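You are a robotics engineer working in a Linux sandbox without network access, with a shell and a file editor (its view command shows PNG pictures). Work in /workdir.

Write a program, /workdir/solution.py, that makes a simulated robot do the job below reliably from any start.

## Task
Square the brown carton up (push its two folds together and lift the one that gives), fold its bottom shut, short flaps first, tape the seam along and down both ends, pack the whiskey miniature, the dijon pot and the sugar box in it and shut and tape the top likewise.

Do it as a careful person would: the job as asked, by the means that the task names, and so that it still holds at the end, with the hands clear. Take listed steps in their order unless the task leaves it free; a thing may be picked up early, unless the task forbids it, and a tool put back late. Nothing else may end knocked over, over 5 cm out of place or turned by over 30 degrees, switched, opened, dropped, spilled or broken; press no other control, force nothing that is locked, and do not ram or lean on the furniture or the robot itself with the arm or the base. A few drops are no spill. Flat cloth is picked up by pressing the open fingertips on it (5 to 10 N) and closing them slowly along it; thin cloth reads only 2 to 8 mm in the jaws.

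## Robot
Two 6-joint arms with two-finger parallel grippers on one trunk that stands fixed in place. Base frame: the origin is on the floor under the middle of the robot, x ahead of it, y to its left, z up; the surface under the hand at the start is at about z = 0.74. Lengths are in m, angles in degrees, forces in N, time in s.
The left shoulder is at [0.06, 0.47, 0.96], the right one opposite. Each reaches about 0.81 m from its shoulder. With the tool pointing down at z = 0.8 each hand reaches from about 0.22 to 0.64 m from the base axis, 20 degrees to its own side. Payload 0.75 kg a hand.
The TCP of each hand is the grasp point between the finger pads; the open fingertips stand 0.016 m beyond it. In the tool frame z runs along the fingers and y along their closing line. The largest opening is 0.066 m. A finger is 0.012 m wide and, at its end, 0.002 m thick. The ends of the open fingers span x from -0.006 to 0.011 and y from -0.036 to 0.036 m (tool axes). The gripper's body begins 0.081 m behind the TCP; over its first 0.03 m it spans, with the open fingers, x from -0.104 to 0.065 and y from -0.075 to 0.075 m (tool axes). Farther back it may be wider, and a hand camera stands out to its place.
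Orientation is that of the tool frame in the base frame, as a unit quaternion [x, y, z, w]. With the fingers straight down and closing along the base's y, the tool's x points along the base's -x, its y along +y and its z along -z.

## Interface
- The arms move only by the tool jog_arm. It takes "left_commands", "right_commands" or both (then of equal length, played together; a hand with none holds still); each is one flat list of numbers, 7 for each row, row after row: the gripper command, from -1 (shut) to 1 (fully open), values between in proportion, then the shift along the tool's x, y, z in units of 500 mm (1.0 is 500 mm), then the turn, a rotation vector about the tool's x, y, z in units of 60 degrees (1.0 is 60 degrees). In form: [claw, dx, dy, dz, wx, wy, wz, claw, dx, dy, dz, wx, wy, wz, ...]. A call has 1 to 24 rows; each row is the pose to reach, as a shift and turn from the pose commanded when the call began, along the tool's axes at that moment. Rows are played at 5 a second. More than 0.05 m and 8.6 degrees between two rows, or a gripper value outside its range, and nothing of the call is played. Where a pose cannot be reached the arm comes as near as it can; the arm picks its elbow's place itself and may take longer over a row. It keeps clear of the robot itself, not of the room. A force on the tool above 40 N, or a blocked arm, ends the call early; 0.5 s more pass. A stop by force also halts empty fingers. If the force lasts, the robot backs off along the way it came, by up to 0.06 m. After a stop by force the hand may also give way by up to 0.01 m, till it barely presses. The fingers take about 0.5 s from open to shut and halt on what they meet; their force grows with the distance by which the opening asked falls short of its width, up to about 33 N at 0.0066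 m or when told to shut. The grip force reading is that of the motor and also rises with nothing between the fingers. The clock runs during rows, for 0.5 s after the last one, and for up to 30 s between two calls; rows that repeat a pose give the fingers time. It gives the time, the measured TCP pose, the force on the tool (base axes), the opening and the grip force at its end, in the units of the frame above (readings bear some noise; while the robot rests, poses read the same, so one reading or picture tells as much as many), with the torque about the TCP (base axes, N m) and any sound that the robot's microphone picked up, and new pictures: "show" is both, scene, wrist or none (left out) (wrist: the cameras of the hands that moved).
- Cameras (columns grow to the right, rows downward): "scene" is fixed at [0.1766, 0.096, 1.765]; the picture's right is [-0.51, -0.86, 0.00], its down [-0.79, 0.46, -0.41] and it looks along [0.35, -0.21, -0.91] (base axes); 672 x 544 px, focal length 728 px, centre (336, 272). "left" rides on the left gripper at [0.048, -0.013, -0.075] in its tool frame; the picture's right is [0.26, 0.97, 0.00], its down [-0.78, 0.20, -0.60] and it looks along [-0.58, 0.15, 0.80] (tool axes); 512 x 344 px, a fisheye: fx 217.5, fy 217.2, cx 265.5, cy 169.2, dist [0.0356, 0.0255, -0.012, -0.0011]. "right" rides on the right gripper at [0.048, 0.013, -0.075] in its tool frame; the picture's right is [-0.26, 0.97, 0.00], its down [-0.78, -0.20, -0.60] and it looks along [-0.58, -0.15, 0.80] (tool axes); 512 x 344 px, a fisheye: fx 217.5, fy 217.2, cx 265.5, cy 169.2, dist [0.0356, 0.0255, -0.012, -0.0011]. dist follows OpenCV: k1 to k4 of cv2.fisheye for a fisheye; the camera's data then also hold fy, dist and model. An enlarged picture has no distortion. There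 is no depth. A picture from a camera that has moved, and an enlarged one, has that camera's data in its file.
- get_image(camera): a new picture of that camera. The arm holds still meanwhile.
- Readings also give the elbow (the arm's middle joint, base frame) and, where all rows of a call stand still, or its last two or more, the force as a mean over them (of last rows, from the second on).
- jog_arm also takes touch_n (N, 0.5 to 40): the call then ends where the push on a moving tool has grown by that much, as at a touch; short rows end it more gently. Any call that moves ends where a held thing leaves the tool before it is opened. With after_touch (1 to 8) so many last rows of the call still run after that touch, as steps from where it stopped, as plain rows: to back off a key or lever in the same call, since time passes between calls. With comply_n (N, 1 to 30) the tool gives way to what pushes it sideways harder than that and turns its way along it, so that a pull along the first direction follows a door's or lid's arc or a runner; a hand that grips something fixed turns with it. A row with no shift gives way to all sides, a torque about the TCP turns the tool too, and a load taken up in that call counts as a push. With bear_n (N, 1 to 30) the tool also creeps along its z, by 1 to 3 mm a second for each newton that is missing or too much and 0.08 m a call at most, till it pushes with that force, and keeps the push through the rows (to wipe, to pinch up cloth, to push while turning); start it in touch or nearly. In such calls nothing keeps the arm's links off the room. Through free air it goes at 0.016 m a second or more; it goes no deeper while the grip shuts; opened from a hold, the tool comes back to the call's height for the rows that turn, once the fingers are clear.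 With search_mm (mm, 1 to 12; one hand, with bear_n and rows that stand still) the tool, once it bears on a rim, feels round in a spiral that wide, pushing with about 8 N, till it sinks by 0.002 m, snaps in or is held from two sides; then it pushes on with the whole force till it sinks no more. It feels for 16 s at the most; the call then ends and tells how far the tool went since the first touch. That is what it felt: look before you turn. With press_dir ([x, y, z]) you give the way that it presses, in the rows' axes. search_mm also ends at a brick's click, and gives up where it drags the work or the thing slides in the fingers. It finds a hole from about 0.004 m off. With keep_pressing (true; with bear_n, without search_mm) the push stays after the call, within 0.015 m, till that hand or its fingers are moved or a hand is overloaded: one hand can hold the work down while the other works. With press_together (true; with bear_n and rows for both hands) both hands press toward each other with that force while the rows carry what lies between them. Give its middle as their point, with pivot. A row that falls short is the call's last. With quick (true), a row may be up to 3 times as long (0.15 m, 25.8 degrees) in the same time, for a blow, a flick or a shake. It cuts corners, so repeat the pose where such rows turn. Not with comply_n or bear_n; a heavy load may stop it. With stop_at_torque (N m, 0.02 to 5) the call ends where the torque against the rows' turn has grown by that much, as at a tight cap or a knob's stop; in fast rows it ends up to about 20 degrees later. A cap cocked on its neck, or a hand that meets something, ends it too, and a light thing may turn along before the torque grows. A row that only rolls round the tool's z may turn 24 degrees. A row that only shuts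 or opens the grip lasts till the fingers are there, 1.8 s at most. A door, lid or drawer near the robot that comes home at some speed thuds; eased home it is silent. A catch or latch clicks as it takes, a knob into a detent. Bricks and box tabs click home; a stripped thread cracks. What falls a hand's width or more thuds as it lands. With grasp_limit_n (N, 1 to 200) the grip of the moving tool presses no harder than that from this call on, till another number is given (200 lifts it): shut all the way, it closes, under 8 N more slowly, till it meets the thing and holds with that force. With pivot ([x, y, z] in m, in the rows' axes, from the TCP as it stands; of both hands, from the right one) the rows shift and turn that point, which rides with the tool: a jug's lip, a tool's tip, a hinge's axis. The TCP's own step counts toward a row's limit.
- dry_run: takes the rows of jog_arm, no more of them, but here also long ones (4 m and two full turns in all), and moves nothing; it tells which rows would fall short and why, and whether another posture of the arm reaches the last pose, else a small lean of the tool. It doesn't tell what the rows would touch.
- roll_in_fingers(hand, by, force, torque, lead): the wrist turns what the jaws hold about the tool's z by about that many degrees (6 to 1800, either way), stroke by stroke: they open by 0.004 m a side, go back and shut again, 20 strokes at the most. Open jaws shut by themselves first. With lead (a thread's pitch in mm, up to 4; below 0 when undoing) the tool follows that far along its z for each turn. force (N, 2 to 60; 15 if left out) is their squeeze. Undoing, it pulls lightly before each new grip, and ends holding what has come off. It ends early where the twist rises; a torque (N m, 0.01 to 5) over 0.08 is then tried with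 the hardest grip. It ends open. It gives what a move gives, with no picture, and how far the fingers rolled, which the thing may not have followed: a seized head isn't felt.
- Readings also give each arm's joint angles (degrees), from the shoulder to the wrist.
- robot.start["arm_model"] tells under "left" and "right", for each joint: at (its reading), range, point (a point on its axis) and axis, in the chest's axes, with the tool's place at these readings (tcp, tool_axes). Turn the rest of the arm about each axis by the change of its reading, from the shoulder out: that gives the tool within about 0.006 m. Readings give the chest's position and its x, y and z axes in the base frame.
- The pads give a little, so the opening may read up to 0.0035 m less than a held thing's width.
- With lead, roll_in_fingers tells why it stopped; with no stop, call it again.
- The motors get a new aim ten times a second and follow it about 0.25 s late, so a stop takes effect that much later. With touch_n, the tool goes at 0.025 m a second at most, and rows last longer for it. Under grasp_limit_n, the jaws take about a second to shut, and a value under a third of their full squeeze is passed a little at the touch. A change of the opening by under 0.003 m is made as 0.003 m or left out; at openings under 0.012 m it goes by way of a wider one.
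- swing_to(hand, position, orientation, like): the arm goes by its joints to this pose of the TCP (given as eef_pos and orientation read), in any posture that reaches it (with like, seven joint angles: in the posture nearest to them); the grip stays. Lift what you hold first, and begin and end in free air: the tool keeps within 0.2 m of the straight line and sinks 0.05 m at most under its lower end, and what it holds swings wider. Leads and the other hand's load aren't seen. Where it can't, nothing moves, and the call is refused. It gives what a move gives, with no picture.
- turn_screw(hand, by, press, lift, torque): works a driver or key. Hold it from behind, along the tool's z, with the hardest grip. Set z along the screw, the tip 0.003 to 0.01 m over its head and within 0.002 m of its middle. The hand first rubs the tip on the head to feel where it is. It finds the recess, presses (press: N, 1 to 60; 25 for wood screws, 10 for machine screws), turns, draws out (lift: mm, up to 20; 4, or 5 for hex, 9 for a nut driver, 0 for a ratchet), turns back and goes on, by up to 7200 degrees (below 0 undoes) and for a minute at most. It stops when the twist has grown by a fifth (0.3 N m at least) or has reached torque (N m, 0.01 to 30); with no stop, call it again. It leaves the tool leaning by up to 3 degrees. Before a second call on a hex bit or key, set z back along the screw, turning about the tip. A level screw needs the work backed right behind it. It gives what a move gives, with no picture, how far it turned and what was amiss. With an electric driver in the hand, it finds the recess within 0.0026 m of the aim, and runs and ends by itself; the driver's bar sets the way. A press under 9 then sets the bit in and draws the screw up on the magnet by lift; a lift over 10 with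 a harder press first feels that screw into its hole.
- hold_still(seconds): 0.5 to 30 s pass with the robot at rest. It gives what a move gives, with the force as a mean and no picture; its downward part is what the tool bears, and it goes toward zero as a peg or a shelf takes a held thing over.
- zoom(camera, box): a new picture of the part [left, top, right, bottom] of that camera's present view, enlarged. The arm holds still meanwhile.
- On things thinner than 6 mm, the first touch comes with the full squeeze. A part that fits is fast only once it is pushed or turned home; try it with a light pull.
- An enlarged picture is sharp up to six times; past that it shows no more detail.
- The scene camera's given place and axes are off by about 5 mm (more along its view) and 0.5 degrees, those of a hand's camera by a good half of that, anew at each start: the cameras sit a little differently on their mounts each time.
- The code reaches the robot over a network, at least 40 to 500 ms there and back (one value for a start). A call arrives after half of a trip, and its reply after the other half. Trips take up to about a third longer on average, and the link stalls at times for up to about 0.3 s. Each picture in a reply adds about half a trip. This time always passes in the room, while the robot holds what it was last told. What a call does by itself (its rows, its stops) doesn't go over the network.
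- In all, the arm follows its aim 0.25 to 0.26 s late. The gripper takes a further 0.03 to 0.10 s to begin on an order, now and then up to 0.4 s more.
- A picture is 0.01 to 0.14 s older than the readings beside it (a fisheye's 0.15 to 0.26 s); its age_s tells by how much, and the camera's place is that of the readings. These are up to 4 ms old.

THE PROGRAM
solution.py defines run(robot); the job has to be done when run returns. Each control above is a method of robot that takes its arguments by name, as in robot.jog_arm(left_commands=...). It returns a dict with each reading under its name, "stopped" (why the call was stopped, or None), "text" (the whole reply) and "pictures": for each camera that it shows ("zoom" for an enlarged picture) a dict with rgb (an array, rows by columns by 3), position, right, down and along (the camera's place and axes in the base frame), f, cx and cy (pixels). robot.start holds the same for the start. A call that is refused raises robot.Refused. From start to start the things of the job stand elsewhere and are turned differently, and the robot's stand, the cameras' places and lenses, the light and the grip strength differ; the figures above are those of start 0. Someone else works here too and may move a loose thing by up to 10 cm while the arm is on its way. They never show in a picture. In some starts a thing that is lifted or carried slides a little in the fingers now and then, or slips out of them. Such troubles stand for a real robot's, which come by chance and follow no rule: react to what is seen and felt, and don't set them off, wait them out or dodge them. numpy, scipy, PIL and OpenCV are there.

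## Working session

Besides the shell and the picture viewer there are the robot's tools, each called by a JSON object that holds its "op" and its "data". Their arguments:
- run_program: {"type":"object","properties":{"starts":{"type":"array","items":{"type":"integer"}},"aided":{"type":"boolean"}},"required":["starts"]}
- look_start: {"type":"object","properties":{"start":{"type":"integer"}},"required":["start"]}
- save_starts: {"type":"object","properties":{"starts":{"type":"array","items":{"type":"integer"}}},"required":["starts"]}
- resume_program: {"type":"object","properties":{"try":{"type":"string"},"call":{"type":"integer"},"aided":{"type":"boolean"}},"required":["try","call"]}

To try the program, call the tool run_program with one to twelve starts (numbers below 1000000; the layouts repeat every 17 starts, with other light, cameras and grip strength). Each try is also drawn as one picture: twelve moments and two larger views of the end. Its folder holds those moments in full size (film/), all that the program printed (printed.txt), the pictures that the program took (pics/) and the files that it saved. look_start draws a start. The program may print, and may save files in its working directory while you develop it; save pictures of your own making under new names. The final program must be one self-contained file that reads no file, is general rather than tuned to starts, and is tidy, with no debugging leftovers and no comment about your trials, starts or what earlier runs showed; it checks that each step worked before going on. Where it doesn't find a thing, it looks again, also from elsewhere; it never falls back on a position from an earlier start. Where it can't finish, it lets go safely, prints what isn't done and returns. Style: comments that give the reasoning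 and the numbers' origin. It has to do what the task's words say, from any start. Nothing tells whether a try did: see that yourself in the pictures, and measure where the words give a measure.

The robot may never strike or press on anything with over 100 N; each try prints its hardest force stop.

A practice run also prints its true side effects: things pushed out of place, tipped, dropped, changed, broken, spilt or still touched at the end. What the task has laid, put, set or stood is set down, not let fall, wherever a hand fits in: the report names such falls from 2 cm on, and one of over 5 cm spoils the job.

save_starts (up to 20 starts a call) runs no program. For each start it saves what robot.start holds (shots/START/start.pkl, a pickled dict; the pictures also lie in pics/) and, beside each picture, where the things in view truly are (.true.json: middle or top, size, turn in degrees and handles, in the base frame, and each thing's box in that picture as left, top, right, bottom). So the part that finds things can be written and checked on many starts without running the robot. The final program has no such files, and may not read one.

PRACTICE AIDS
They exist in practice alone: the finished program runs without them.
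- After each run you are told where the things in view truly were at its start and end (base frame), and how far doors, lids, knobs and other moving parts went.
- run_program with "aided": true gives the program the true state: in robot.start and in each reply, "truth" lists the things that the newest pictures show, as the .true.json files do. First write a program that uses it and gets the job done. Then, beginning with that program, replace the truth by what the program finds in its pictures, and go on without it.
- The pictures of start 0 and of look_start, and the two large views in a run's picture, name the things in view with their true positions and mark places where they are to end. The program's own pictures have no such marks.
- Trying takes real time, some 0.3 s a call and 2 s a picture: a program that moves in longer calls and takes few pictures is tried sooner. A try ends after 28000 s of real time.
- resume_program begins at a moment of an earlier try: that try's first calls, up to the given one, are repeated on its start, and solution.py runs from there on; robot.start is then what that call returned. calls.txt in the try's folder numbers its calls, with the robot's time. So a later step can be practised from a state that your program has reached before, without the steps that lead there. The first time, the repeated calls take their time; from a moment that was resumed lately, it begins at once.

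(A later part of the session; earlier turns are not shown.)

```bash
cd /workdir && ls && wc -l src/*.py && cat build.sh && cat src/k_tape.py
```

```text
__pycache__
build.sh
dev
last.sh
lastpics.sh
lg.sh
mont.py
pics
runs
shots
solution.py
src
start0
state
v
   175 src/a_geometry.py
   302 src/b_rig.py
   116 src/c_fit.py
   154 src/d_things.py
   113 src/e_find.py
   169 src/f_sight.py
   181 src/g_bench.py
   213 src/h_goods.py
   241 src/i_erect.py
   233 src/j_flaps.py
   279 src/k_tape.py
    68 src/z_job.py
  2244 total
#!/bin/bash
# build.sh [exp]  : solution.py = parts (+ shim + experiment)
cd /workdir
if [ -z "$1" ]; then cat src/*.py | grep -v '^ *dbg(' > solution.py; else cat src/*.py dev/shim.py dev/$1.py > solution.py; fi
python3 -m py_compile solution.py && wc -l solution.py


# ---------------------------------------------------------------------------
# The tape gun, in the right hand
# ---------------------------------------------------------------------------

class Gun:
    GRIP = pose([-0.2, 0.0345, -0.003], DOWN)  # the hand on the handle, next to the frame
    HANDLE_WIDTH = 0.021
    MIDDLE = np.array([-0.14, 0.04, 0.0])
    ROLLER = 0.012  # its radius with the tape on it
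    UPRIGHT = np.column_stack([-Z, X, -Y])  # roller down, tape roll away from the robot

    def __init__(self, bench):
        self.bench, self.rig, self.sight, self.arm = bench, bench.rig, bench.sight, bench.right
        self.home = None       # where it lay at first
        self.hand = self.GRIP  # the hand's pose in the gun's frame

    def find(self):
        """Look down on the gun from close by; where it seems to be, where it lay, then all over the right of the bench."""
        middle = self.MIDDLE
        found = find_gun(self.sight.picture('scene'))
        places = [put(found[0], middle)] if found and found[1] > 0.4 else []
        places += [] if self.home is None else [put(self.home, middle)]
        places += [put(self.bench.board, [x, y, 0.03]) for y in (-0.31, -0.45, -0.17) for x in (0, -0.12, 0.12)]
        for place in places:
            for _ in range(3):
                self.rig.travel({self.arm: self.arm.viewing(place, 0.28 * Z - 0.05 * X)}, {self.arm: OPEN})
                T, quality = find_gun(self.sight.picture('right')) or (None, 0)
                if quality < 0.5:
                    break
                if norm((put(T, middle) - place)[:2]) < 0.05:
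                    return T
                place = put(T, middle)
        raise Trouble('the tape gun is not to be found')

    def rising(self, lying):
        """The hand's way from the lying gun to the upright one.

        Lifted level, the gun would swivel in the fingers; so it is raised about its nose,
        which stays on the board till the gun hangs steeply, and swung round on it.
        """
        nose, turn = lying[:2, 3], heading(lying[:3, 0])
        spot = np.array([0.4, -0.44])  # ahead of the shoulder, where the wrist can point at the carton
        stages = [(nose, turn, up) for up in (0, 5, 10, 20)]
        stages += [(nose + t * (spot - nose), turn + t * (-90 - turn), min(40, 28 + 40 * t))
                   for t in np.linspace(0, 1, 10)]
        stages += [(spot, -90, up) for up in range(45, 91, 5)]
        return [pose([*p, BOARD + GUN_HALF_WIDTH * cos(up) + self.ROLLER * sin(up) + max(0, up - 70) * 0.0015],
                     rot(Z, t) @ rot(Y, up)) @ self.GRIP for p, t, up in stages]

    def seize(self, T):
        """Grip the handle with the hand at T; False if it is not there."""
        arm, rig = self.arm, self.rig
        rig.travel({arm: shift(T, 0.05 * Z)}, {arm: 0.05}, Goods.LOW)
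        if rig.feel(arm, T, 12, 0.004) < 0.004:
            rig.grip({arm: SHUT})
            if abs(arm.opening - self.HANDLE_WIDTH) < 0.004:
                arm.holding, self.hand = 'tape gun', self.GRIP
                return True
        self.release(OPEN)
        return False

    def release(self, jaws=0.05):
        self.arm.holding = None
        self.rig.grip({self.arm: jaws})
        self.rig.by({self.arm: 0.08 * Z})

    def slew(self, lying):
        """Drag a gun that has fallen the wrong way round back toward its usual heading, about its middle."""
        turn = heading(lying[:3, 0]) % 360
        by = np.clip((0 if turn < 145 else 290) - turn, -110, 110)
        start, end = put(lying, self.MIDDLE), np.array([self.bench.board[0, 3], -0.34, lying[2, 3]])
        # The hand takes it whichever way round leaves its wrist the room to turn.
        grip = self.GRIP @ pose(R=rot(Z, 180 * (abs(wrap(turn + by / 2 - 15)) > 90)))
        if self.seize(lying @ grip):
            self.rig.go({self.arm: [shift(about(lying, start, Z, t * by), t * (end - start)) @ pose(R=rot(Y, up)) @ grip
                                    for t, up in zip([0, *np.linspace(0, 1, 12), 1], [5] * 13 + [1])]}, step=0.015)
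            self.release()

    def take(self):
        for _ in range(6):
            T = self.find()
            way = self.rising(T)
            if not -100 < heading(T[:3, 0]) < 30:
                self.slew(T)
            elif self.seize(way[0]):
                self.home = T if self.home is None else self.home
                self.rig.go({self.arm: way}, step=0.015)
                return self.rig.by({self.arm: 0.08 * Z})
        raise Trouble('the hand does not get hold of the tape gun')

    def is_raised(self):
        return bool(self.arm.holding) and (self.arm.goal @ inv(self.hand))[2, 0] < -0.6

    def put_back(self):
        arm, rig = self.arm, self.rig
        way = [shift(T, 0.004 * Z) for T in self.rising(self.home)[::-1]]
        rig.go({arm: [shift(way[0], (arm.goal - way[0])[2, 3] * Z), shift(way[0], 0.01 * Z)]})
        rig.go({arm: way}, step=0.015)
        self.release()

    def recover(self):
        """Bring the gun back to its place after it has slipped out of the fingers."""
        for _ in range(4):
            self.arm.holding = None
            self.rig.grip({self.arm: OPEN})
            self.rig.by({self.arm: -0.05 * self.arm.goal[:3, 2], self.bench.left: 0.05 * Z})
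            self.bench.rest()
            try:
                self.take()
                return self.put_back()
            except Slipped:
                continue
        raise Trouble('the tape gun keeps slipping out of the fingers')

    def measure(self):
        """See how far the gun has swivelled sideways in the fingers.

        The left hand, which holds the flaps down, looks right along the seam at the tape over the roller.
        """
        T, grip = self.arm.pose @ inv(self.hand), self.hand[:3, 3]
        profile = cross_section(self.sight.picture('left'), put(T, -0.025 * X), T[:3, 0], T[:3, 2])
        # Red over blue: the tape's logarithm is 0.7 or more above that of anything behind it.
        band = np.convolve(profile[:, 0] - profile[:, 2], [-1 / 12] * 6 + [1 / 24] * 24 + [-1 / 12] * 6, 'valid')
        aside = 0.002 * (band.argmax() - (len(band) - 1) / 2)
        dbg('gun', round(band.max(), 2), round(aside * 1e3))
        if band.max() > 0.35:
            self.hand = about(self.hand, grip, Y, np.degrees(aside / (-0.025 - grip[0])))

    def at(self, top, u, w, slant, pry=0):
        """The hand's pose that has the roller u along the seam and w over the top, the handle slanting ahead.

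        The roller is pressed sideways by turning the hand on by pry, which forces the jaws apart.
        """
        T = top @ pose([u, 0, w], rot(Y, -slant) @ self.UPRIGHT) @ self.hand
        return about(T, T[:3, 3], top[:3, 1], pry)

    def move(self, top, *stages):
        """Through the air, by these (u, w, slant)."""
        self.rig.reach({self.arm: [self.at(top, *stage) for stage in stages]}, step=0.01)

    def roll(self, top, *stages):
        """On the carton, by these (u, w, slant, pry)."""
        self.rig.go({self.arm: [self.at(top, *stage) for stage in stages]}, step=0.005, turn=2.5)

    def press(self, top, u, w, slant, torque):
        """Pry the roller against an end wall till the twist has grown by torque; returns the angle."""
        free = self.arm.torque
        for pry in np.sign(u) * np.arange(17, 36, 3):
            self.roll(top, (u, w, slant, pry))
            if abs((self.arm.torque - free) @ top[:3, 1]) > torque:
                break
        dbg('pry', pry, round((self.arm.torque - free) @ top[:3, 1], 2), self.arm.opening)
        return pry

    def settle(self, top):
        """With the roller bearing on the top, the hand's height tells how far the gun has slid down."""
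        slid = (inv(top) @ self.arm.pose @ inv(self.hand))[2, 3] - self.ROLLER
        self.hand = shift(self.hand, -max(slid, 0) * X)
        return slid


def hold_seam(bench, top):
    """The open left hand presses both long flaps down at the near end, a fingertip on each."""
    def at(w):
        return top @ tip_at([-0.065, 0, w], rot(Y, -40) @ DOWN)

    bench.rig.travel({bench.left: at(0.058)}, {bench.left: OPEN}, top[2, 3] + 0.07)
    # The flaps push back with about 15 N, and the tilted hand gives 20 mm to that.
    bench.rig.go({bench.left: at(-0.018)}, step=0.006)


def hold_aside(bench, top):
    """Once the tape holds the flaps, the left hand makes way and steadies the carton beside the seam.

    It leans away from the gun, on the narrow sides of its fingers: their backs could catch in the crease.
    """
    def at(w):
        return top @ tip_at([0.02, 0.052, w], rot(Z, -90) @ rot(Y, -54) @ DOWN)

    rig, left = bench.rig, bench.left
    rig.by({left: 0.04 * Z}, step=0.008)
    rig.go({left: [shift(left.goal, 0.1 * Y + 0.02 * Z), shift(at(0.05), 0.04 * Y), at(0.03)]})
    rig.go({left: at(-0.017)}, step=0.006)


def lay_strip(bench, gun, torque):
    """One strip: up the far end, along the seam and down the near end.

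    The tape sticks where the roller presses with 4 N or more; on the end walls that takes a twist of about 1 N m.
    """
    rig, top = bench.rig, bench.top
    end = LONG + CARD / 2 + gun.ROLLER  # where the roller touches an end wall
    bench.rest(bench.left)
    over = gun.at(top, end + 0.02, 0.04, 12)
    rig.reach({gun.arm: [shift(gun.arm.goal, max(0, (over - gun.arm.goal)[2, 3]) * Z), shift(over, -0.12 * Y), over]})
    hold_seam(bench, top)
    gun.measure()

    gun.move(top, (end + 0.02, 0.03, 10), (end + 0.02, -0.056, 10))
    pry = gun.press(top, end - 0.008, -0.054, 8, torque)
    gun.roll(top, (end - 0.008, -0.004, 8, pry), (end + 0.004, 0.0, 6))

    # The flaps' ends make a notch that would catch the roller. So it hops over, lands and rolls back to the edge.
    # At a slant of 3 degrees, the push along the handle and the tape's drag balance about the grip.
    gun.move(top, (end + 0.004, 0.04, 3), (0.07, 0.04, 3))
    gun.measure()
    gun.roll(top, (0.07, 0.03, 3), (0.07, 0.0, 3))
    if gun.settle(top) > -0.006:
        # Aiming 20 mm too low presses with about 10 N.
        gun.roll(top, (0.07, -0.008, 3), (0.088, -0.008, 3), (0.025, -0.008, 3))
        hold_aside(bench, top)
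        gun.roll(top, (-0.085, -0.008, 3), (-0.1, -0.004, 3), (-end, 0.004, 3), (-end - 0.022, 0.008, 5))
        # The blade is 22 mm behind the roller; it clears the edge only from a slant of 38 degrees on.
        gun.move(top, (-end - 0.022, 0.008, 40), (-end - 0.015, -0.021, 50))
        pry = gun.press(top, -end + 0.006, -0.021, 50, torque - 0.2)
        gun.roll(top, (-end + 0.006, -0.05, 50, pry))
        # Righting the gun brings the blade against the tape.
        gun.roll(top, (-end + 0.006, -0.04, 20, pry))
        gun.roll(top, (-end - 0.04, -0.02, 20), (-end - 0.04, 0.02, 15))
        gun.roll(top, (-end - 0.02, 0.06, 10))
    rig.go({gun.arm: shift(gun.at(top, -0.05, 0.06, 5), -0.2 * Y)})
    rig.by({bench.left: 0.05 * Z + 0.02 * Y})


def cross_section(pic, point, along, across):
    """The logarithms of the colours on a line across a band, every 2 mm up to 80 mm from the point."""
    grid = np.linspace(-0.008, 0.008, 9)[:, None, None] * along + np.linspace(-0.08, 0.08, 81)[:, None] * across
    patch = cv2.remap(pic['rgb'], project(pic, point + grid).astype(np.float32), None, cv2.INTER_LINEAR)
    return np.median(np.log(patch + 8.0), 0)


def tape_shows(pic, point, along, across):
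    """Does a band as wide as the tape (48 mm) stand out in colour from the card on both its sides?"""
    profile, contrast = cross_section(pic, point, along, across), 0.0
    for k in range(34, 47):
        band, one, other = (np.median(profile[k + a:k + b], 0) for a, b in ((-10, 11), (-20, -13), (14, 21)))
        way = unit(2 * band - one - other + 1e-9)
        contrast = max(contrast, min((band - one) @ way, (band - other) @ way))
    dbg('t',round(contrast,2))
    # Tape gives 0.2 to 1, bare card under 0.1.
    return contrast > 0.15


def is_taped(bench):
    """Look at the seam and the near end from the robot's side, then back at the far end from beyond it."""
    arm, top = bench.right, bench.top
    along, across = top[:3, 0], top[:3, 1]
    seam = [(put(top, u * X), along) for u in np.linspace(-0.086, 0.086, 8)]
    near, far = ([(put(top, [s * (LONG + CARD / 2), 0, w]), Z) for w in (-0.016, -0.038)] for s in (-1, 1))
    for view, spots in ((arm.viewing(put(top, -0.04 * X), [-0.15, -0.06, 0.17], 20), seam + near),
                        (arm.viewing(put(top, [LONG, 0, -0.03]), [0.1, -0.12, 0.11], 222, 30), far)):
        bench.rig.travel({arm: view}, {arm: OPEN}, top[2, 3] + 0.07)
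        pic = bench.sight.picture(arm.name)
        if not all([tape_shows(pic, point, way, across) for point, way in spots]):
            return False
    return True


def tape_seam(bench, gun):
    """Lay strips, each with a fresh grip and pressed a little harder, till the tape is seen all along."""
    for torque in (1.1, 1.25, 1.4, 1.4, 1.5):
        bring(bench)
        try:
            gun.take()
            lay_strip(bench, gun, torque)
            gun.put_back()
        except Slipped as why:
            print(f'Picking it up again: {why}.')
            gun.recover()
        bench.upper.update(left=90.0, right=90.0)
        bench.inspect()
        # A flap that the tape does not hold stands at about 45 degrees.
        if min(bench.upper['left'], bench.upper['right']) > 60:
            bench.upper.update(dict.fromkeys(SIDE_OF, 90.0))
            if is_taped(bench):
                return
    raise Trouble('the tape does not stick all along')
```

```bash
cd /workdir && cat src/j_flaps.py
```

```text
# ---------------------------------------------------------------------------
# Folding the flaps. A crease springs back by about 11 degrees and 0.4 of the
# rest, and it is stiff against the carton's weight: each push needs a second
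# hand against it.
# ---------------------------------------------------------------------------

FLAT_ENOUGH = 80  # a short flap that stands higher jams the long ones
PINCHES = (0.0115, 0.009, 0.007)  # the jaws' openings for a first, second and third pinch


def crease(bench, side):
    """The middle of an upper flap's crease, and the direction out of its wall."""
    B = bench.carton
    out = B[:3, :3] @ SIDE_OF[side]
    half, high = (LONG, HINGE_SHORT) if side in ('far', 'near') else (SHORT, HINGE_LONG)
    return B[:3, 3] + half * out + high * Z, out


def sweep(start, end):
    """A fingertip's way, as (outward, up) from the crease, from behind a flap at one angle to another.

    Under a flap that hangs outward it first has to come in from beyond the edge.
    """
    first = max(start - 30, -88)
    angles = np.array([first, *np.linspace(first, end, 10)])
    radii = np.array([0.09 if start < -20 else 0.053] + [0.053] * 10)
    return np.column_stack([-radii * sin(angles), radii * cos(angles)])


def along_sweep(place, angles, values):
    """A value that changes with the angle at which a place of a sweep lies."""
    return np.interp(heading([place[1], -place[0]]), angles, values)


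def straddling(bench, arm, side, place, width, tilt, lean=0):
    """The open hand across a crease, its inner fingertip at place.

    tilt brings the wrist outward; lean brings it along the crease, toward the shoulder.
    """
    point, out = crease(bench, side)
    along = np.cross(Z, out) * np.sign(np.cross(Z, out) @ (arm.shoulder - point))
    tilted = rot(np.cross(Z, out), tilt)
    R = tilted @ rot(np.cross(Z, along), lean) @ aim(-Z, np.cross(along, Z))
    return tip_at(point + place[0] * out + place[1] * Z + tilted @ out * width / 2, R)


def pushing(bench, arm, place, along=0.0):
    """Shut fingers at place by the long flap on the arm's side; they steepen as it comes down."""
    point, out = crease(bench, arm.name)
    R, tilt = bench.carton[:3, :3], along_sweep(place, [0, 45, 90], [62, 52, 42])
    return tip_at(point + place[0] * out + place[1] * Z + along * R[:, 0], R @ slanted(arm, tilt))


def follow(bench, paths, jaws):
    """Go to where the paths begin, and slowly along them; jaws gives an opening, or one for each pose."""
    bench.rig.travel({arm: path[0] for arm, path in paths.items()},
                     {arm: np.ravel(widths)[0] for arm, widths in jaws.items()}, bench.carton[2, 3] + 0.14)
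    bench.rig.go(paths, jaws, step=0.008)


def pinch(bench, sides, gap, tilt, lean=0):
    """Squeeze folded short flaps against the inside of their walls, so that they stay level.

    Fingertips 21 mm under the crease and 12.5 mm apart bend a flap to about 160 degrees; it springs back to 90.
    """
    def at(arm, width, up=-0.021):
        outer = np.interp(width, [gap, OPEN], [0.003, 0.009])
        return straddling(bench, arm, sides[arm], (outer - width * cos(tilt), up + width * sin(tilt) / 2),
                          width, tilt, lean)

    rig = bench.rig
    rig.bear({arm: at(arm, OPEN) for arm in sides}, 0.02)
    extra = {arm: (arm.goal - at(arm, OPEN))[2, 3] * Z for arm in sides}
    widths = np.linspace(OPEN, gap, 11)
    rig.go({arm: [shift(at(arm, w), extra[arm]) for w in widths] for arm in sides}, dict.fromkeys(sides, widths), rest=3)
    widths = np.linspace(gap, 0.05, 5)
    rig.go({arm: [at(arm, w) for w in widths] for arm in sides}, dict.fromkeys(sides, widths), rest=1)
    rig.go({arm: at(arm, 0.05, 0.045) for arm in sides}, step=0.012)
    bench.upper.update(dict.fromkeys(sides.values(), 88.0))


def fold_bottom_ends(bench):
    """Fold both short flaps of the bottom; the carton stands with one toward each hand."""
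    sides = {bench.right: 'far', bench.left: 'near'}
    for gap in PINCHES:
        follow(bench, {arm: [straddling(bench, arm, side, p, OPEN, 12) for p in sweep(bench.upper[side], 85)]
                       for arm, side in sides.items()}, dict.fromkeys(sides, OPEN))
        pinch(bench, sides, gap, 12)
        bench.inspect()
        sides = {arm: side for arm, side in sides.items() if bench.upper[side] < FLAT_ENOUGH}
        if not sides:
            return
    raise Trouble('a short flap does not stay down')


def take_by_flap(bench, arm, end):
    """Grip the upright long flap that is to end on the arm's side, and slide the carton to the pose end."""
    rig, B = bench.rig, bench.carton
    point, out = crease(bench, arm.name)
    G = inv(B) @ pose(point + 0.045 * Z, B[:3, :3] @ DOWN)
    rig.travel({arm: shift(B @ G, 0.055 * Z)}, {arm: 0.05}, B[2, 3] + 0.135)
    rig.reach({arm: B @ G})
    rig.grip({arm: SHUT})
    rig.go({arm: [shift(blend(B, end, t) @ G, 0.002 * Z) for t in np.linspace(0, 1, 7)]}, step=0.012)
    rig.reach({arm: end @ G})
    bench.expect(end)


def turn_lengthwise(bench):
    """The gun rolls toward the robot, so the seam has to point at it."""
    for _ in range(3):
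        end = bench.station(ON_FLAPS)
        take_by_flap(bench, bench.right, end)
        bench.rig.grip({bench.right: 0.04})
        bench.inspect()
        if bench.is_at(end):
            return
    raise Trouble('the carton does not turn')


def fold_side(bench, arms, along=0.0):
    """Push the long flaps on these arms' sides down, and stay on them."""
    paths = {arm: [pushing(bench, arm, p, along) for p in sweep(bench.upper[arm.name], 98)] for arm in arms}
    follow(bench, paths, dict.fromkeys(arms, SHUT))
    bench.rig.bear({arm: path[-1] for arm, path in paths.items()}, 0.015)


def let_up(bench):
    """Both hands leave the long flaps, which spring back to about 50 degrees and so lock the short ones."""
    bench.rig.go({arm: [pushing(bench, arm, p, put(inv(bench.carton) @ arm.goal, FINGERTIP * Z)[0])
                        for p in sweep(50, 85)[::-1]] for arm in bench.arms}, step=0.015)
    bench.upper.update(far=88.0, near=88.0, left=48.0, right=48.0)
    bench.inspect()
    return min(bench.upper['left'], bench.upper['right']) > 35


def fold_sides(bench):
    """Fold both long flaps at once, so that each push backs the other."""
    for _ in range(3):
        bring(bench)
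        given = [arm for arm in bench.arms if bench.upper[arm.name] > 35]
        if len(given) == 1:
            # The carton would slide before the stiffer flap gives, so it is first pinned down by the other.
            fold_side(bench, given)
        fold_side(bench, [arm for arm in bench.arms if [arm] != given])
        if let_up(bench):
            return
    raise Trouble('the long flaps do not fold')


def bend_out(bench, sides, end):
    """Bend upright flaps outward with the flat of the shut fingers, 50 mm from the crease."""
    def at(arm, angle, gap):
        point, out = crease(bench, sides[arm])
        across = np.eye(3) if sides[arm] == 'near' else rot(Z, 90 * arm.out[1])
        R = bench.carton[:3, :3] @ rot(X, -25 * arm.out[1]) @ across @ DOWN
        return tip_at(point + rot(np.cross(Z, out), angle) @ (0.05 * Z - gap * out), R)

    starts = {arm: max(0.0, -bench.upper[side]) for arm, side in sides.items()}
    follow(bench, {arm: [at(arm, start, 0.025)] + [at(arm, a, 0.005) for a in np.linspace(start, end, 9)]
                   for arm, start in starts.items()}, dict.fromkeys(sides, SHUT))
    bench.rig.go({arm: [at(arm, a, 0.008) for a in np.linspace(end, 40, 4)] for arm in sides}, step=0.015)
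    bench.upper.update(dict.fromkeys(sides.values(), -0.6 * (end - 18)))


def open_top(bench):
    """Bend the long flaps and the near one out of the way: the hand is wider than the carton."""
    rig, left, right = bench.rig, bench.left, bench.right

    def long_flaps():
        bend_out(bench, {arm: arm.name for arm in bench.arms}, 118)

    def near_flap():
        # Held by the far flap, in line with the pull, the carton neither tips nor swivels.
        follow(bench, {right: [straddling(bench, right, 'far', (0, up), 0, 0, 20) for up in (0.085, 0.012)]},
               {right: 0.04})
        rig.grip({right: SHUT})
        bend_out(bench, {left: 'near'}, 105)
        rig.grip({right: 0.04})

    for bend, sides, enough in ((long_flaps, ['left', 'right'], -45), (near_flap, ['near'], -35)):
        for _ in range(3):
            bring(bench)
            bend()
            bench.inspect()
            if max(bench.upper[side] for side in sides) < enough:
                break
        else:
            raise Trouble('the top flaps do not stay open')


def fold_top(bench):
    """Shut the top, short flaps first.

    The goods leave room to pinch only the far flap. The left hand holds the
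    near one down till the right long flap is over it.
    """
    rig, left, right = bench.rig, bench.left, bench.right

    def near(place):
        T = straddling(bench, left, 'near', place, 0.04, along_sweep(place, [-30, 60], [25, 0]), 15)
        return shift(T, 0.03 * bench.carton[:3, 1])  # clear of the right long flap

    def far(last_width):
        """The far hand begins narrow and leaning in, for its reach."""
        way = sweep(bench.upper['far'], 85)
        widths = [along_sweep(p, [0, 60], [0.02, last_width]) for p in way]
        return [straddling(bench, right, 'far', p, w, along_sweep(p, [0, 60], [-15, 0]), 20)
                for p, w in zip(way, widths)], widths

    bring(bench)
    path, widths = far(0.02)
    follow(bench, {left: [near(p) for p in sweep(bench.upper['near'], 85)], right: path}, {left: 0.04, right: widths})
    # The outer fingertip comes to bear next to the crease, with about 15 N; that also holds the carton.
    rig.go({left: near((-0.05, -0.015)), right: shift(right.goal, 0.05 * Z)}, step=0.006)
    bench.upper.update(near=90.0, far=45.0)
    bench.inspect(right)
    for gap in PINCHES:
        path, widths = far(OPEN)
        follow(bench, {right: path}, {right: widths})
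        pinch(bench, {right: 'far'}, gap, 0, 20)
        bench.inspect(right)
        if bench.upper['far'] >= FLAT_ENOUGH:
            break
    else:
        raise Trouble('the far flap does not stay down')
    fold_side(bench, [right], along=0.04)
    rig.by({left: 0.05 * Z}, step=0.008)
    fold_side(bench, [left])
    if not let_up(bench):
        fold_sides(bench)
```

```bash
cd /workdir && cat src/a_geometry.py src/b_rig.py
```

```text
import re
from collections import namedtuple

import cv2
import numpy as np
from scipy.spatial.transform import Rotation

# ---------------------------------------------------------------------------
# Geometry. Poses are 4x4 matrices, lengths in m, angles in degrees.
# ---------------------------------------------------------------------------

X, Y, Z = np.eye(3)
FINGERTIP = 0.016  # the fingertips stand this far beyond the TCP


class Trouble(Exception):
    """A step could not be done; the message says which."""


class Slipped(Trouble):
    """What a hand held has left it."""


def sin(deg):
    return np.sin(np.radians(deg))


def cos(deg):
    return np.cos(np.radians(deg))


def norm(v):
    return float(np.linalg.norm(v))


def unit(v):
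    return np.asarray(v, float) / np.linalg.norm(v)


def level(v):
    """The horizontal direction of a vector."""
    return unit([v[0], v[1], 0.0])


def heading(v):
    return float(np.degrees(np.arctan2(v[1], v[0])))


def wrap(angle, period=360.0):
    return (angle + period / 2) % period - period / 2


def rot(axis, deg):
    x, y, z = unit(axis)
    K = np.array([[0, -z, y], [z, 0, -x], [-y, x, 0]])
    return np.eye(3) + sin(deg) * K + (1 - cos(deg)) * K @ K


def rotvec(R):
    return Rotation.from_matrix(R).as_rotvec(degrees=True)


def from_rotvec(v):
    return Rotation.from_rotvec(np.array(v, float), degrees=True).as_matrix()


def pose(p=(0, 0, 0), R=np.eye(3)):
    T = np.eye(4)
    T[:3, :3], T[:3, 3] = R, p
    return T


def inv(T):
    return pose(-T[:3, :3].T @ T[:3, 3], T[:3, :3].T)


def put(T, points):
    """Points given in the frame T, in the frame that T is given in."""
    return np.asarray(points, float) @ T[:3, :3].T + T[:3, 3]


def shift(T, d):
    return pose(T[:3, 3] + np.asarray(d, float), T[:3, :3])


def about(T, point, axis, deg):
    R = rot(axis, deg)
    return pose(point + R @ (T[:3, 3] - point), R @ T[:3, :3])


def twist(x, point):
    """The motion that turns about a point by the rotation vector x[3:] and shifts by x[:3]."""
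    R = from_rotvec(x[3:6])
    return pose(point - R @ point + x[:3], R)


def blend(A, B, t):
    turn = from_rotvec(t * rotvec(A[:3, :3].T @ B[:3, :3]))
    return pose(A[:3, 3] + t * (B[:3, 3] - A[:3, 3]), A[:3, :3] @ turn)


def apart(A, B):
    """Distance and angle between two poses."""
    return norm(A[:3, 3] - B[:3, 3]), norm(rotvec(A[:3, :3].T @ B[:3, :3]))


def aim(z, y):
    """Tool axes with the fingers along z and the closing line as near to y as can be."""
    z = unit(z)
    x = unit(np.cross(y, z))
    return np.column_stack([x, np.cross(z, x), z])


def tip_at(p, R):
    """The TCP pose that puts the middle of the fingertips at p."""
    return pose(np.asarray(p, float) - FINGERTIP * R[:, 2], R)


DOWN = aim(-Z, Y)


# ---------------------------------------------------------------------------
# Cameras
# ---------------------------------------------------------------------------

def project(pic, points):
    """Pixel (column, row) of points in a picture."""
    d = np.asarray(points, float) - pic['position']
    x, y, z = d @ pic['right'], d @ pic['down'], d @ pic['along']
    if pic.get('model') == 'fisheye':
        r = np.maximum(np.hypot(x, y), 1e-9)
        t = np.minimum(np.arctan2(r, z), 1.5)
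        k = pic['dist']
        s = t * (1 + k[0] * t**2 + k[1] * t**4 + k[2] * t**6 + k[3] * t**8) / r
    else:
        s = 1 / np.maximum(z, 1e-3)
    return np.stack([pic['cx'] + pic['f'] * x * s, pic['cy'] + pic.get('fy', pic['f']) * y * s], -1)


def rays(pic, pixels):
    """Unit directions in which pixels look."""
    pixels = np.asarray(pixels, float)
    x = (pixels[..., 0] - pic['cx']) / pic['f']
    y = (pixels[..., 1] - pic['cy']) / pic.get('fy', pic['f'])
    z = np.ones_like(x)
    if pic.get('model') == 'fisheye':
        r = t = np.maximum(np.hypot(x, y), 1e-9)
        k = pic['dist']
        for _ in range(8):
            t = r / (1 + k[0] * t**2 + k[1] * t**4 + k[2] * t**6 + k[3] * t**8)
        x, y, z = x * np.sin(t) / r, y * np.sin(t) / r, np.cos(t)
    d = x[..., None] * pic['right'] + y[..., None] * pic['down'] + z[..., None] * pic['along']
    return d / np.linalg.norm(d, axis=-1, keepdims=True)


def on_plane(pic, pixels, z):
    """Where pixels meet the level plane at height z."""
    d = rays(pic, pixels)
    return pic['position'] + d * ((z - pic['position'][2]) / np.minimum(d[..., 2], -1e-3))[..., None]


def camera_pose(pic):
    return pose(pic['position'], aim(pic['along'], pic['down']))


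def moved(pic, T):
    """The picture with its camera carried along by the rigid motion T."""
    axes = {k: T[:3, :3] @ pic[k] for k in ('right', 'down', 'along')}
    return {**pic, **axes, 'position': put(T, pic['position'])}


def in_view(pic, pixels, margin=2):
    rows, cols = pic['rgb'].shape[:2]
    u, v = pixels[..., 0], pixels[..., 1]
    return (u >= margin) & (u < cols - 1 - margin) & (v >= margin) & (v < rows - 1 - margin)


# ---------------------------------------------------------------------------
# The arms
# ---------------------------------------------------------------------------

OPEN = 0.066   # widest opening of the jaws
SHUT = 0.0
CAMERA = np.array([0.048, 0, -0.075])  # in the tool frame
CLEAR = 0.95   # a hand that stays above this height passes over the carton's flaps
DECK = (0.175, 0.833)  # x and z of the front edge of the deck that the arms stand on
# Corners of the hand in the tool frame: fingertips, rail, camera and the bracket opposite it.
HULL = np.array([[0, 0.036, 0.016], [0, -0.036, 0.016], [0, 0.075, -0.081], [0, -0.075, -0.081],
                 [0.065, 0, -0.07], [-0.104, 0.02, -0.081], [-0.104, -0.02, -0.081]])


class Arm:
    """One arm: its kinematics, how it trails its command, and what is known of its errors.

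    All poses that go in and out are true ones: the offsets of the joints'
    readings, which Sight estimates, are taken care of here.
    """

    JOINTS = [0, 1, 3, 4, 5, 6]  # the third of the seven readings is a dummy
    UPPER, FORE, HAND, KINK = 0.3058, 0.300, 0.200, 11.23  # links and the upper arm's bend, from arm_model
    EASY_REACH = 0.58  # shoulder to wrist; farther out the elbow is nearly straight and hard to steer

    def __init__(self, name, start):
        self.name = name
        self.out = Y if name == 'left' else -Y  # toward its own side
        model = start['arm_model'][name]
        self.shoulder = np.add(start['chest position'], model['point'][1])
        self.low, self.high = np.array(model['range'])[self.JOINTS].T
        self.offset = np.zeros(6)      # true joint angles minus their readings
        self.drag = np.zeros(6)        # -1 to 1: the way each joint last moved against its friction
        self.holding = None
        self.read(start)
        self.jaws = min(self.opening, OPEN)
        self.sync()

    def read(self, reply):
        get = lambda key: reply[f'{self.name}_{key}']
        self.reading = pose(get('eef_pos'), Rotation.from_quat(get('orientation')).as_matrix())
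        self.force, self.torque, self.opening = np.array(get('force')), np.array(get('torque')), get('opening')
        # The pose is read more finely than the angles, so take them from it where they agree.
        coarse, fine = np.array(get('joint angles'))[self.JOINTS], self.solve(self.reading)
        self.q = fine if fine is not None and np.abs(fine - coarse).max() < 3 else coarse

    @property
    def pose(self):
        return self.chain(self.q + self.offset)[0]

    def sync(self):
        """Take the present place as the goal, and infer the command that holds the arm there."""
        self.goal_q = self.q + self.offset
        self.goal = self.pose
        self.command = self.command_for(self.goal_q, self.drag)

    def chain(self, q):
        """The tool's pose, the joints' axes and a point on each axis."""
        s = -self.out[1]
        base = rot(Z, s * q[0])
        elbow = self.shoulder + self.UPPER * (base @ rot(Y, q[1] + self.KINK))[:, 2]
        fore = base @ rot(Y, q[1] + q[2])
        wrist = elbow + self.FORE * fore[:, 2]
        rolled = fore @ rot(Z, s * q[3])
        R = rolled @ rot(Y, q[4]) @ rot(Z, s * q[5])
        axes = np.array([s * Z, base[:, 1], base[:, 1], s * fore[:, 2], rolled[:, 1], s * R[:, 2]])
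        points = np.array([self.shoulder, self.shoulder, elbow, wrist, wrist, wrist])
        return pose(wrist + self.HAND * R[:, 2], R), axes, points

    def wrist(self, T):
        return T[:3, 3] - self.HAND * T[:3, 2] - self.shoulder

    def solve(self, T):
        """Joint angles for a pose, elbow up and wrist unflipped as at the start; None if there are none."""
        w = self.wrist(T)
        d, s = norm(w), -self.out[1]
        if not 0.1 < d < self.UPPER + self.FORE - 0.001:
            return None
        slope = np.degrees(np.arctan2(np.hypot(w[0], w[1]), w[2]))
        a, b = (np.degrees(np.arccos((one**2 + d * d - other**2) / (2 * one * d)))
                for one, other in ((self.UPPER, self.FORE), (self.FORE, self.UPPER)))
        M = (rot(Z, heading(w)) @ rot(Y, slope + b)).T @ T[:3, :3]
        q = np.array([s * heading(w), slope - a - self.KINK, a + b + self.KINK, s * heading(M[:, 2]),
                      np.degrees(np.arccos(np.clip(M[2, 2], -1, 1))), s * heading([-M[2, 0], M[2, 1]])])
        return q if (q > self.low).all() and (q < self.high).all() else None

    def easy(self, T, reach=EASY_REACH, bend=14, margin=6):
        """Is the pose well within reach, off the joints' ends, the straight wrist and the robot's deck?"""
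        q, hull = self.solve(T), put(T, HULL)
        return (q is not None and norm(self.wrist(T)) <= reach and q[4] > bend
                and (q > self.low + margin).all() and (q < self.high - margin).all()
                and not ((hull[:, 0] < DECK[0] + 0.02) & (hull[:, 2] < DECK[1] + 0.05)).any())

    def lean(self, T, axis, least=0):
        """The pose tilted about its fingertips, wrist toward the shoulder, as far as the reach needs."""
        tip = put(T, [0, 0, FINGERTIP])
        sign = -np.sign(np.cross(axis, -T[:3, 2]) @ self.wrist(T))
        for angle in range(least, 50):
            leaning = about(T, tip, axis, sign * angle)
            if norm(self.wrist(leaning)) <= self.EASY_REACH:
                break
        return leaning

    def above(self, T, height):
        """The pose raised till the whole hand clears a height, and drawn in if that is out of reach."""
        T = shift(T, Z * max(0.0, height - put(T, HULL)[:, 2].min()))
        w = self.wrist(T)
        room = np.sqrt(max((self.EASY_REACH + 0.01)**2 - w[2]**2, 0.01))
        return shift(T, -level(w) * max(0.0, np.hypot(w[0], w[1]) - room))

    def viewing(self, target, offset, spin=0, aside=15):
        """A pose to look at a target from that far off it, or from nearer the shoulder if need be.

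        The camera looks 36 degrees inward, at the fingertips; the free half of
        its picture is centred 15 degrees off the fingers' direction.
        """
        eye = np.add(target, offset)
        for _ in range(40):
            R = aim(target - eye, rot(Z, spin) @ Y) @ rot(Y, aside)
            T = pose(eye - R @ CAMERA, R)
            if self.easy(T):
                return T
            eye = eye + 0.01 * level(self.shoulder - eye) * np.sign(norm(self.wrist(T)) - 0.4)
        raise Trouble(f'the {self.name} hand cannot look at {np.round(target, 2)}')

    def command_for(self, q, drag):
        """The pose to command so that the arm comes to rest at the true angles q.

        Each joint stops short by its friction and sags under the links' weight;
        the figures are fitted to readings against commands over the workspace.
        """
        T, axes, points = self.chain(q)

        def torque(weight, point, carried_by):
            return (axes * np.cross(point - points, -weight * Z)).sum(1) * (np.arange(6) < carried_by)

        own = torque(8.8, points[2], 2) + torque(6.9, points[3], 3) + torque(7.8, points[3] + 0.09 * T[:3, 2], 5)
        sag = np.array([0, 0.18, -0.12, 0.03, 0, 0]) + np.array([0, 0.142, 0.125, 0.45, 0.45, 0]) * own
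        friction = np.array([0.19, 0.58, 0.3, 0.24, 0.24, 0.18]) + np.array([0, 0.068, 0.035, 0, 0, 0]) * np.abs(own)
        return self.chain(np.clip(q - self.offset - sag + friction * drag, self.low + 1, self.high - 1))[0]

    def row(self, goal, jaws, before):
        """One row of a move, after the row before."""
        q = self.solve(goal)
        if q is None or np.abs(q - before.goal_q).max() > 90:
            raise Trouble(f'the {self.name} hand cannot reach {goal[:3, 3].round(2)}')
        drag = np.clip(before.drag + (q - before.goal_q) / 0.12, -1, 1)
        return Row(goal, q, drag, self.command_for(q, drag), jaws)


Row = namedtuple('Row', 'goal goal_q drag command jaws')


class Rig:
    """Both arms, moved along paths of true poses."""

    def __init__(self, robot):
        self.robot = robot
        self.left, self.right = self.arms = Arm('left', robot.start), Arm('right', robot.start)

    def call(self, control, **arguments):
        reply = getattr(self.robot, control)(**arguments)
        if 'left_eef_pos' in reply:
            for arm in self.arms:
                arm.read(reply)
        return reply

    def rows(self, paths, jaws, step, turn, rest):
        """The paths cut into rows that jog_arm takes; the hands pass their waypoints together."""
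        paths = {arm: list(np.reshape(path, (-1, 4, 4))) for arm, path in paths.items()}
        for arm in jaws:
            paths.setdefault(arm, [arm.goal])
        count = max(map(len, paths.values()))
        widths, rows = {}, {}
        for arm, path in paths.items():
            paths[arm] = [arm.goal] + path + path[-1:] * (count - len(path))
            width = np.broadcast_to(jaws.get(arm, arm.jaws), count)
            widths[arm] = [arm.jaws if np.ndim(jaws.get(arm)) else width[0], *width]
            rows[arm] = [Row(arm.goal, arm.goal_q, arm.drag, arm.command, widths[arm][0])]
        for i in range(count):
            gaps = np.array([apart(path[i], path[i + 1]) for path in paths.values()])
            parts = max(1, int(np.ceil((gaps / [step, turn]).max())))
            for t in np.arange(1, parts + 1) / parts:
                new = {arm: arm.row(blend(path[i], path[i + 1], t), np.interp(t, [0, 1], widths[arm][i:i + 2]),
                                    rows[arm][-1]) for arm, path in paths.items()}
                # Reversing a joint's friction can make the command jump past a row's limit.
                jumps = np.array([apart(rows[arm][-1].command, new[arm].command) for arm in new])
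                pieces = max(1, int(np.ceil((jumps / [0.048, 8.3]).max())))
                for arm, row in new.items():
                    last = rows[arm][-1].command
                    rows[arm] += [row._replace(command=blend(last, row.command, (k + 1) / pieces))
                                  for k in range(pieces)]
        return {arm: made[1:] + made[-1:] * rest for arm, made in rows.items()}

    def go(self, paths, jaws=None, step=0.028, turn=5.5, rest=0, touch=None):
        """Move each arm through its poses; jaws gives an opening, or one for each pose.

        With touch (N) the move ends where the hand meets something, and True is
        returned. Any other stop raises Trouble.
        """
        rows = self.rows(paths, jaws or {}, step, turn, rest)
        total, done = len(next(iter(rows.values()))), 0
        size = int(np.ceil(total / np.ceil(total / 24)))
        while done < total:
            arguments = {'touch_n': touch} if touch else {}
            for arm in rows:
                moves = [(row.jaws, inv(arm.command) @ row.command) for row in rows[arm][done:done + size]]
                arguments[arm.name + '_commands'] = [
                    float(v) for width, D in moves
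                    for v in (np.clip(2 * width / OPEN - 1, -1, 1), *D[:3, 3] / 0.5, *rotvec(D[:3, :3]) / 60)]
            reply = self.call('jog_arm', **arguments)
            why = reply['stopped'] or ''
            at = re.search(r'row (\d+)', why)
            done = min(total, done + (int(at.group(1)) if at else size))
            for arm in rows:
                arm.goal, arm.goal_q, arm.drag, arm.command, arm.jaws = rows[arm][done - 1]
            short = re.search(r'\w+ hand out of reach.*', reply['text'])
            # A small shortfall is worked off by the next moves.
            lacks = np.array(re.findall(r'short by ([\d.]+) m and ([\d.]+) deg', reply['text']), float)
            if len(lacks) and (lacks < [0.008, 7]).all():
                short = None
            if why or short:
                touched = 'as was asked' in why
                for arm in rows:
                    # After a touch the command keeps its lead on the arm; after other stops it has none.
                    arm.drag = arm.drag * touched
                    arm.sync()
                if touched:
                    return True
                if short or 'left the tool' not in why:
                    raise Trouble(why or short.group(0))
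                # A flap that springs off a finger is reported like a lost hold.
                for arm in rows:
                    if arm.holding and arm.opening < 0.012:
                        raise Slipped(f'the {arm.holding} slipped out of the fingers')
                ahead = {arm: made[min(done, total - 1):] for arm, made in rows.items()}
                return self.go({arm: [row.goal for row in made] for arm, made in ahead.items()},
                               {arm: [row.jaws for row in made] for arm, made in ahead.items()},
                               step, turn, 0, touch)
        return False

    def by(self, shifts, **options):
        return self.go({arm: shift(arm.goal, d) for arm, d in shifts.items()}, **options)

    def grip(self, jaws):
        """Set the openings and give the fingers time."""
        self.go({}, jaws, rest=3)

    def reach(self, paths, **options):
        """Move through free air and work off what the arms still lack at the end."""
        self.go(paths, **options)
        goals = {arm: arm.goal for arm in paths}
        for _ in range(3):
            off = {arm: T for arm, T in goals.items() if apart(arm.pose, T)[0] > 0.0015}
            if not off:
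                return
            for arm in off:
                arm.sync()
            self.go(off)

    def travel(self, targets, jaws=None, height=CLEAR):
        """Up, across by the joints at a safe height, and down to the targets."""
        paths = {}
        for arm, T in targets.items():
            ends = [arm.solve(arm.above(P, height)) for P in (arm.goal, T)]
            if ends[0] is None or ends[1] is None:
                raise Trouble(f'the {arm.name} hand has no way to {T[:3, 3].round(2)}')
            paths[arm] = ends
        count = 1 + int(max(np.abs(b - a).max() for a, b in paths.values()) / 5)
        self.go({arm: arm.above(arm.goal, height) for arm in targets})
        self.go({arm: [arm.above(arm.chain(a + (b - a) * (k + 1) / count)[0], height) for k in range(count)]
                 for arm, (a, b) in paths.items()}, jaws, step=0.04, turn=7.5)
        self.reach(targets)

    def feel(self, arm, T, force, near):
        """Move toward T till the hand meets something; returns how far short of T it is then.

        The joints' friction reads as a force, most of all when a move begins. So the first 4 mm go
        unwatched, and a touch that is not near T counts only if a firmer try gets no farther.
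        """
        self.go({arm: blend(arm.goal, T, 0.004 / max(apart(arm.goal, T)[0], 0.004))})
        short = np.inf
        for firmer in (0, 8, 8, 8, 8, 8):
            if not self.go({arm: T}, step=0.004, touch=force + firmer):
                return 0.0
            before, short = short, apart(arm.pose, T)[0]
            if short < near or before - short < 0.003:
                break
        return short

    def bear(self, goals, most, jaws=None):
        """Push on toward the goals against what resists, aiming at most that far beyond them."""
        extra = {arm: np.zeros(3) for arm in goals}
        for _ in range(4):
            self.go({arm: shift(T, extra[arm]) for arm, T in goals.items()}, jaws, step=0.006, rest=1)
            lacking = {arm: T[:3, 3] - arm.pose[:3, 3] for arm, T in goals.items()}
            if max(map(norm, lacking.values())) < 0.003:
                return
            for arm, d in lacking.items():
                extra[arm] = (extra[arm] + d) * min(1.0, most / max(norm(extra[arm] + d), 1e-6))
```

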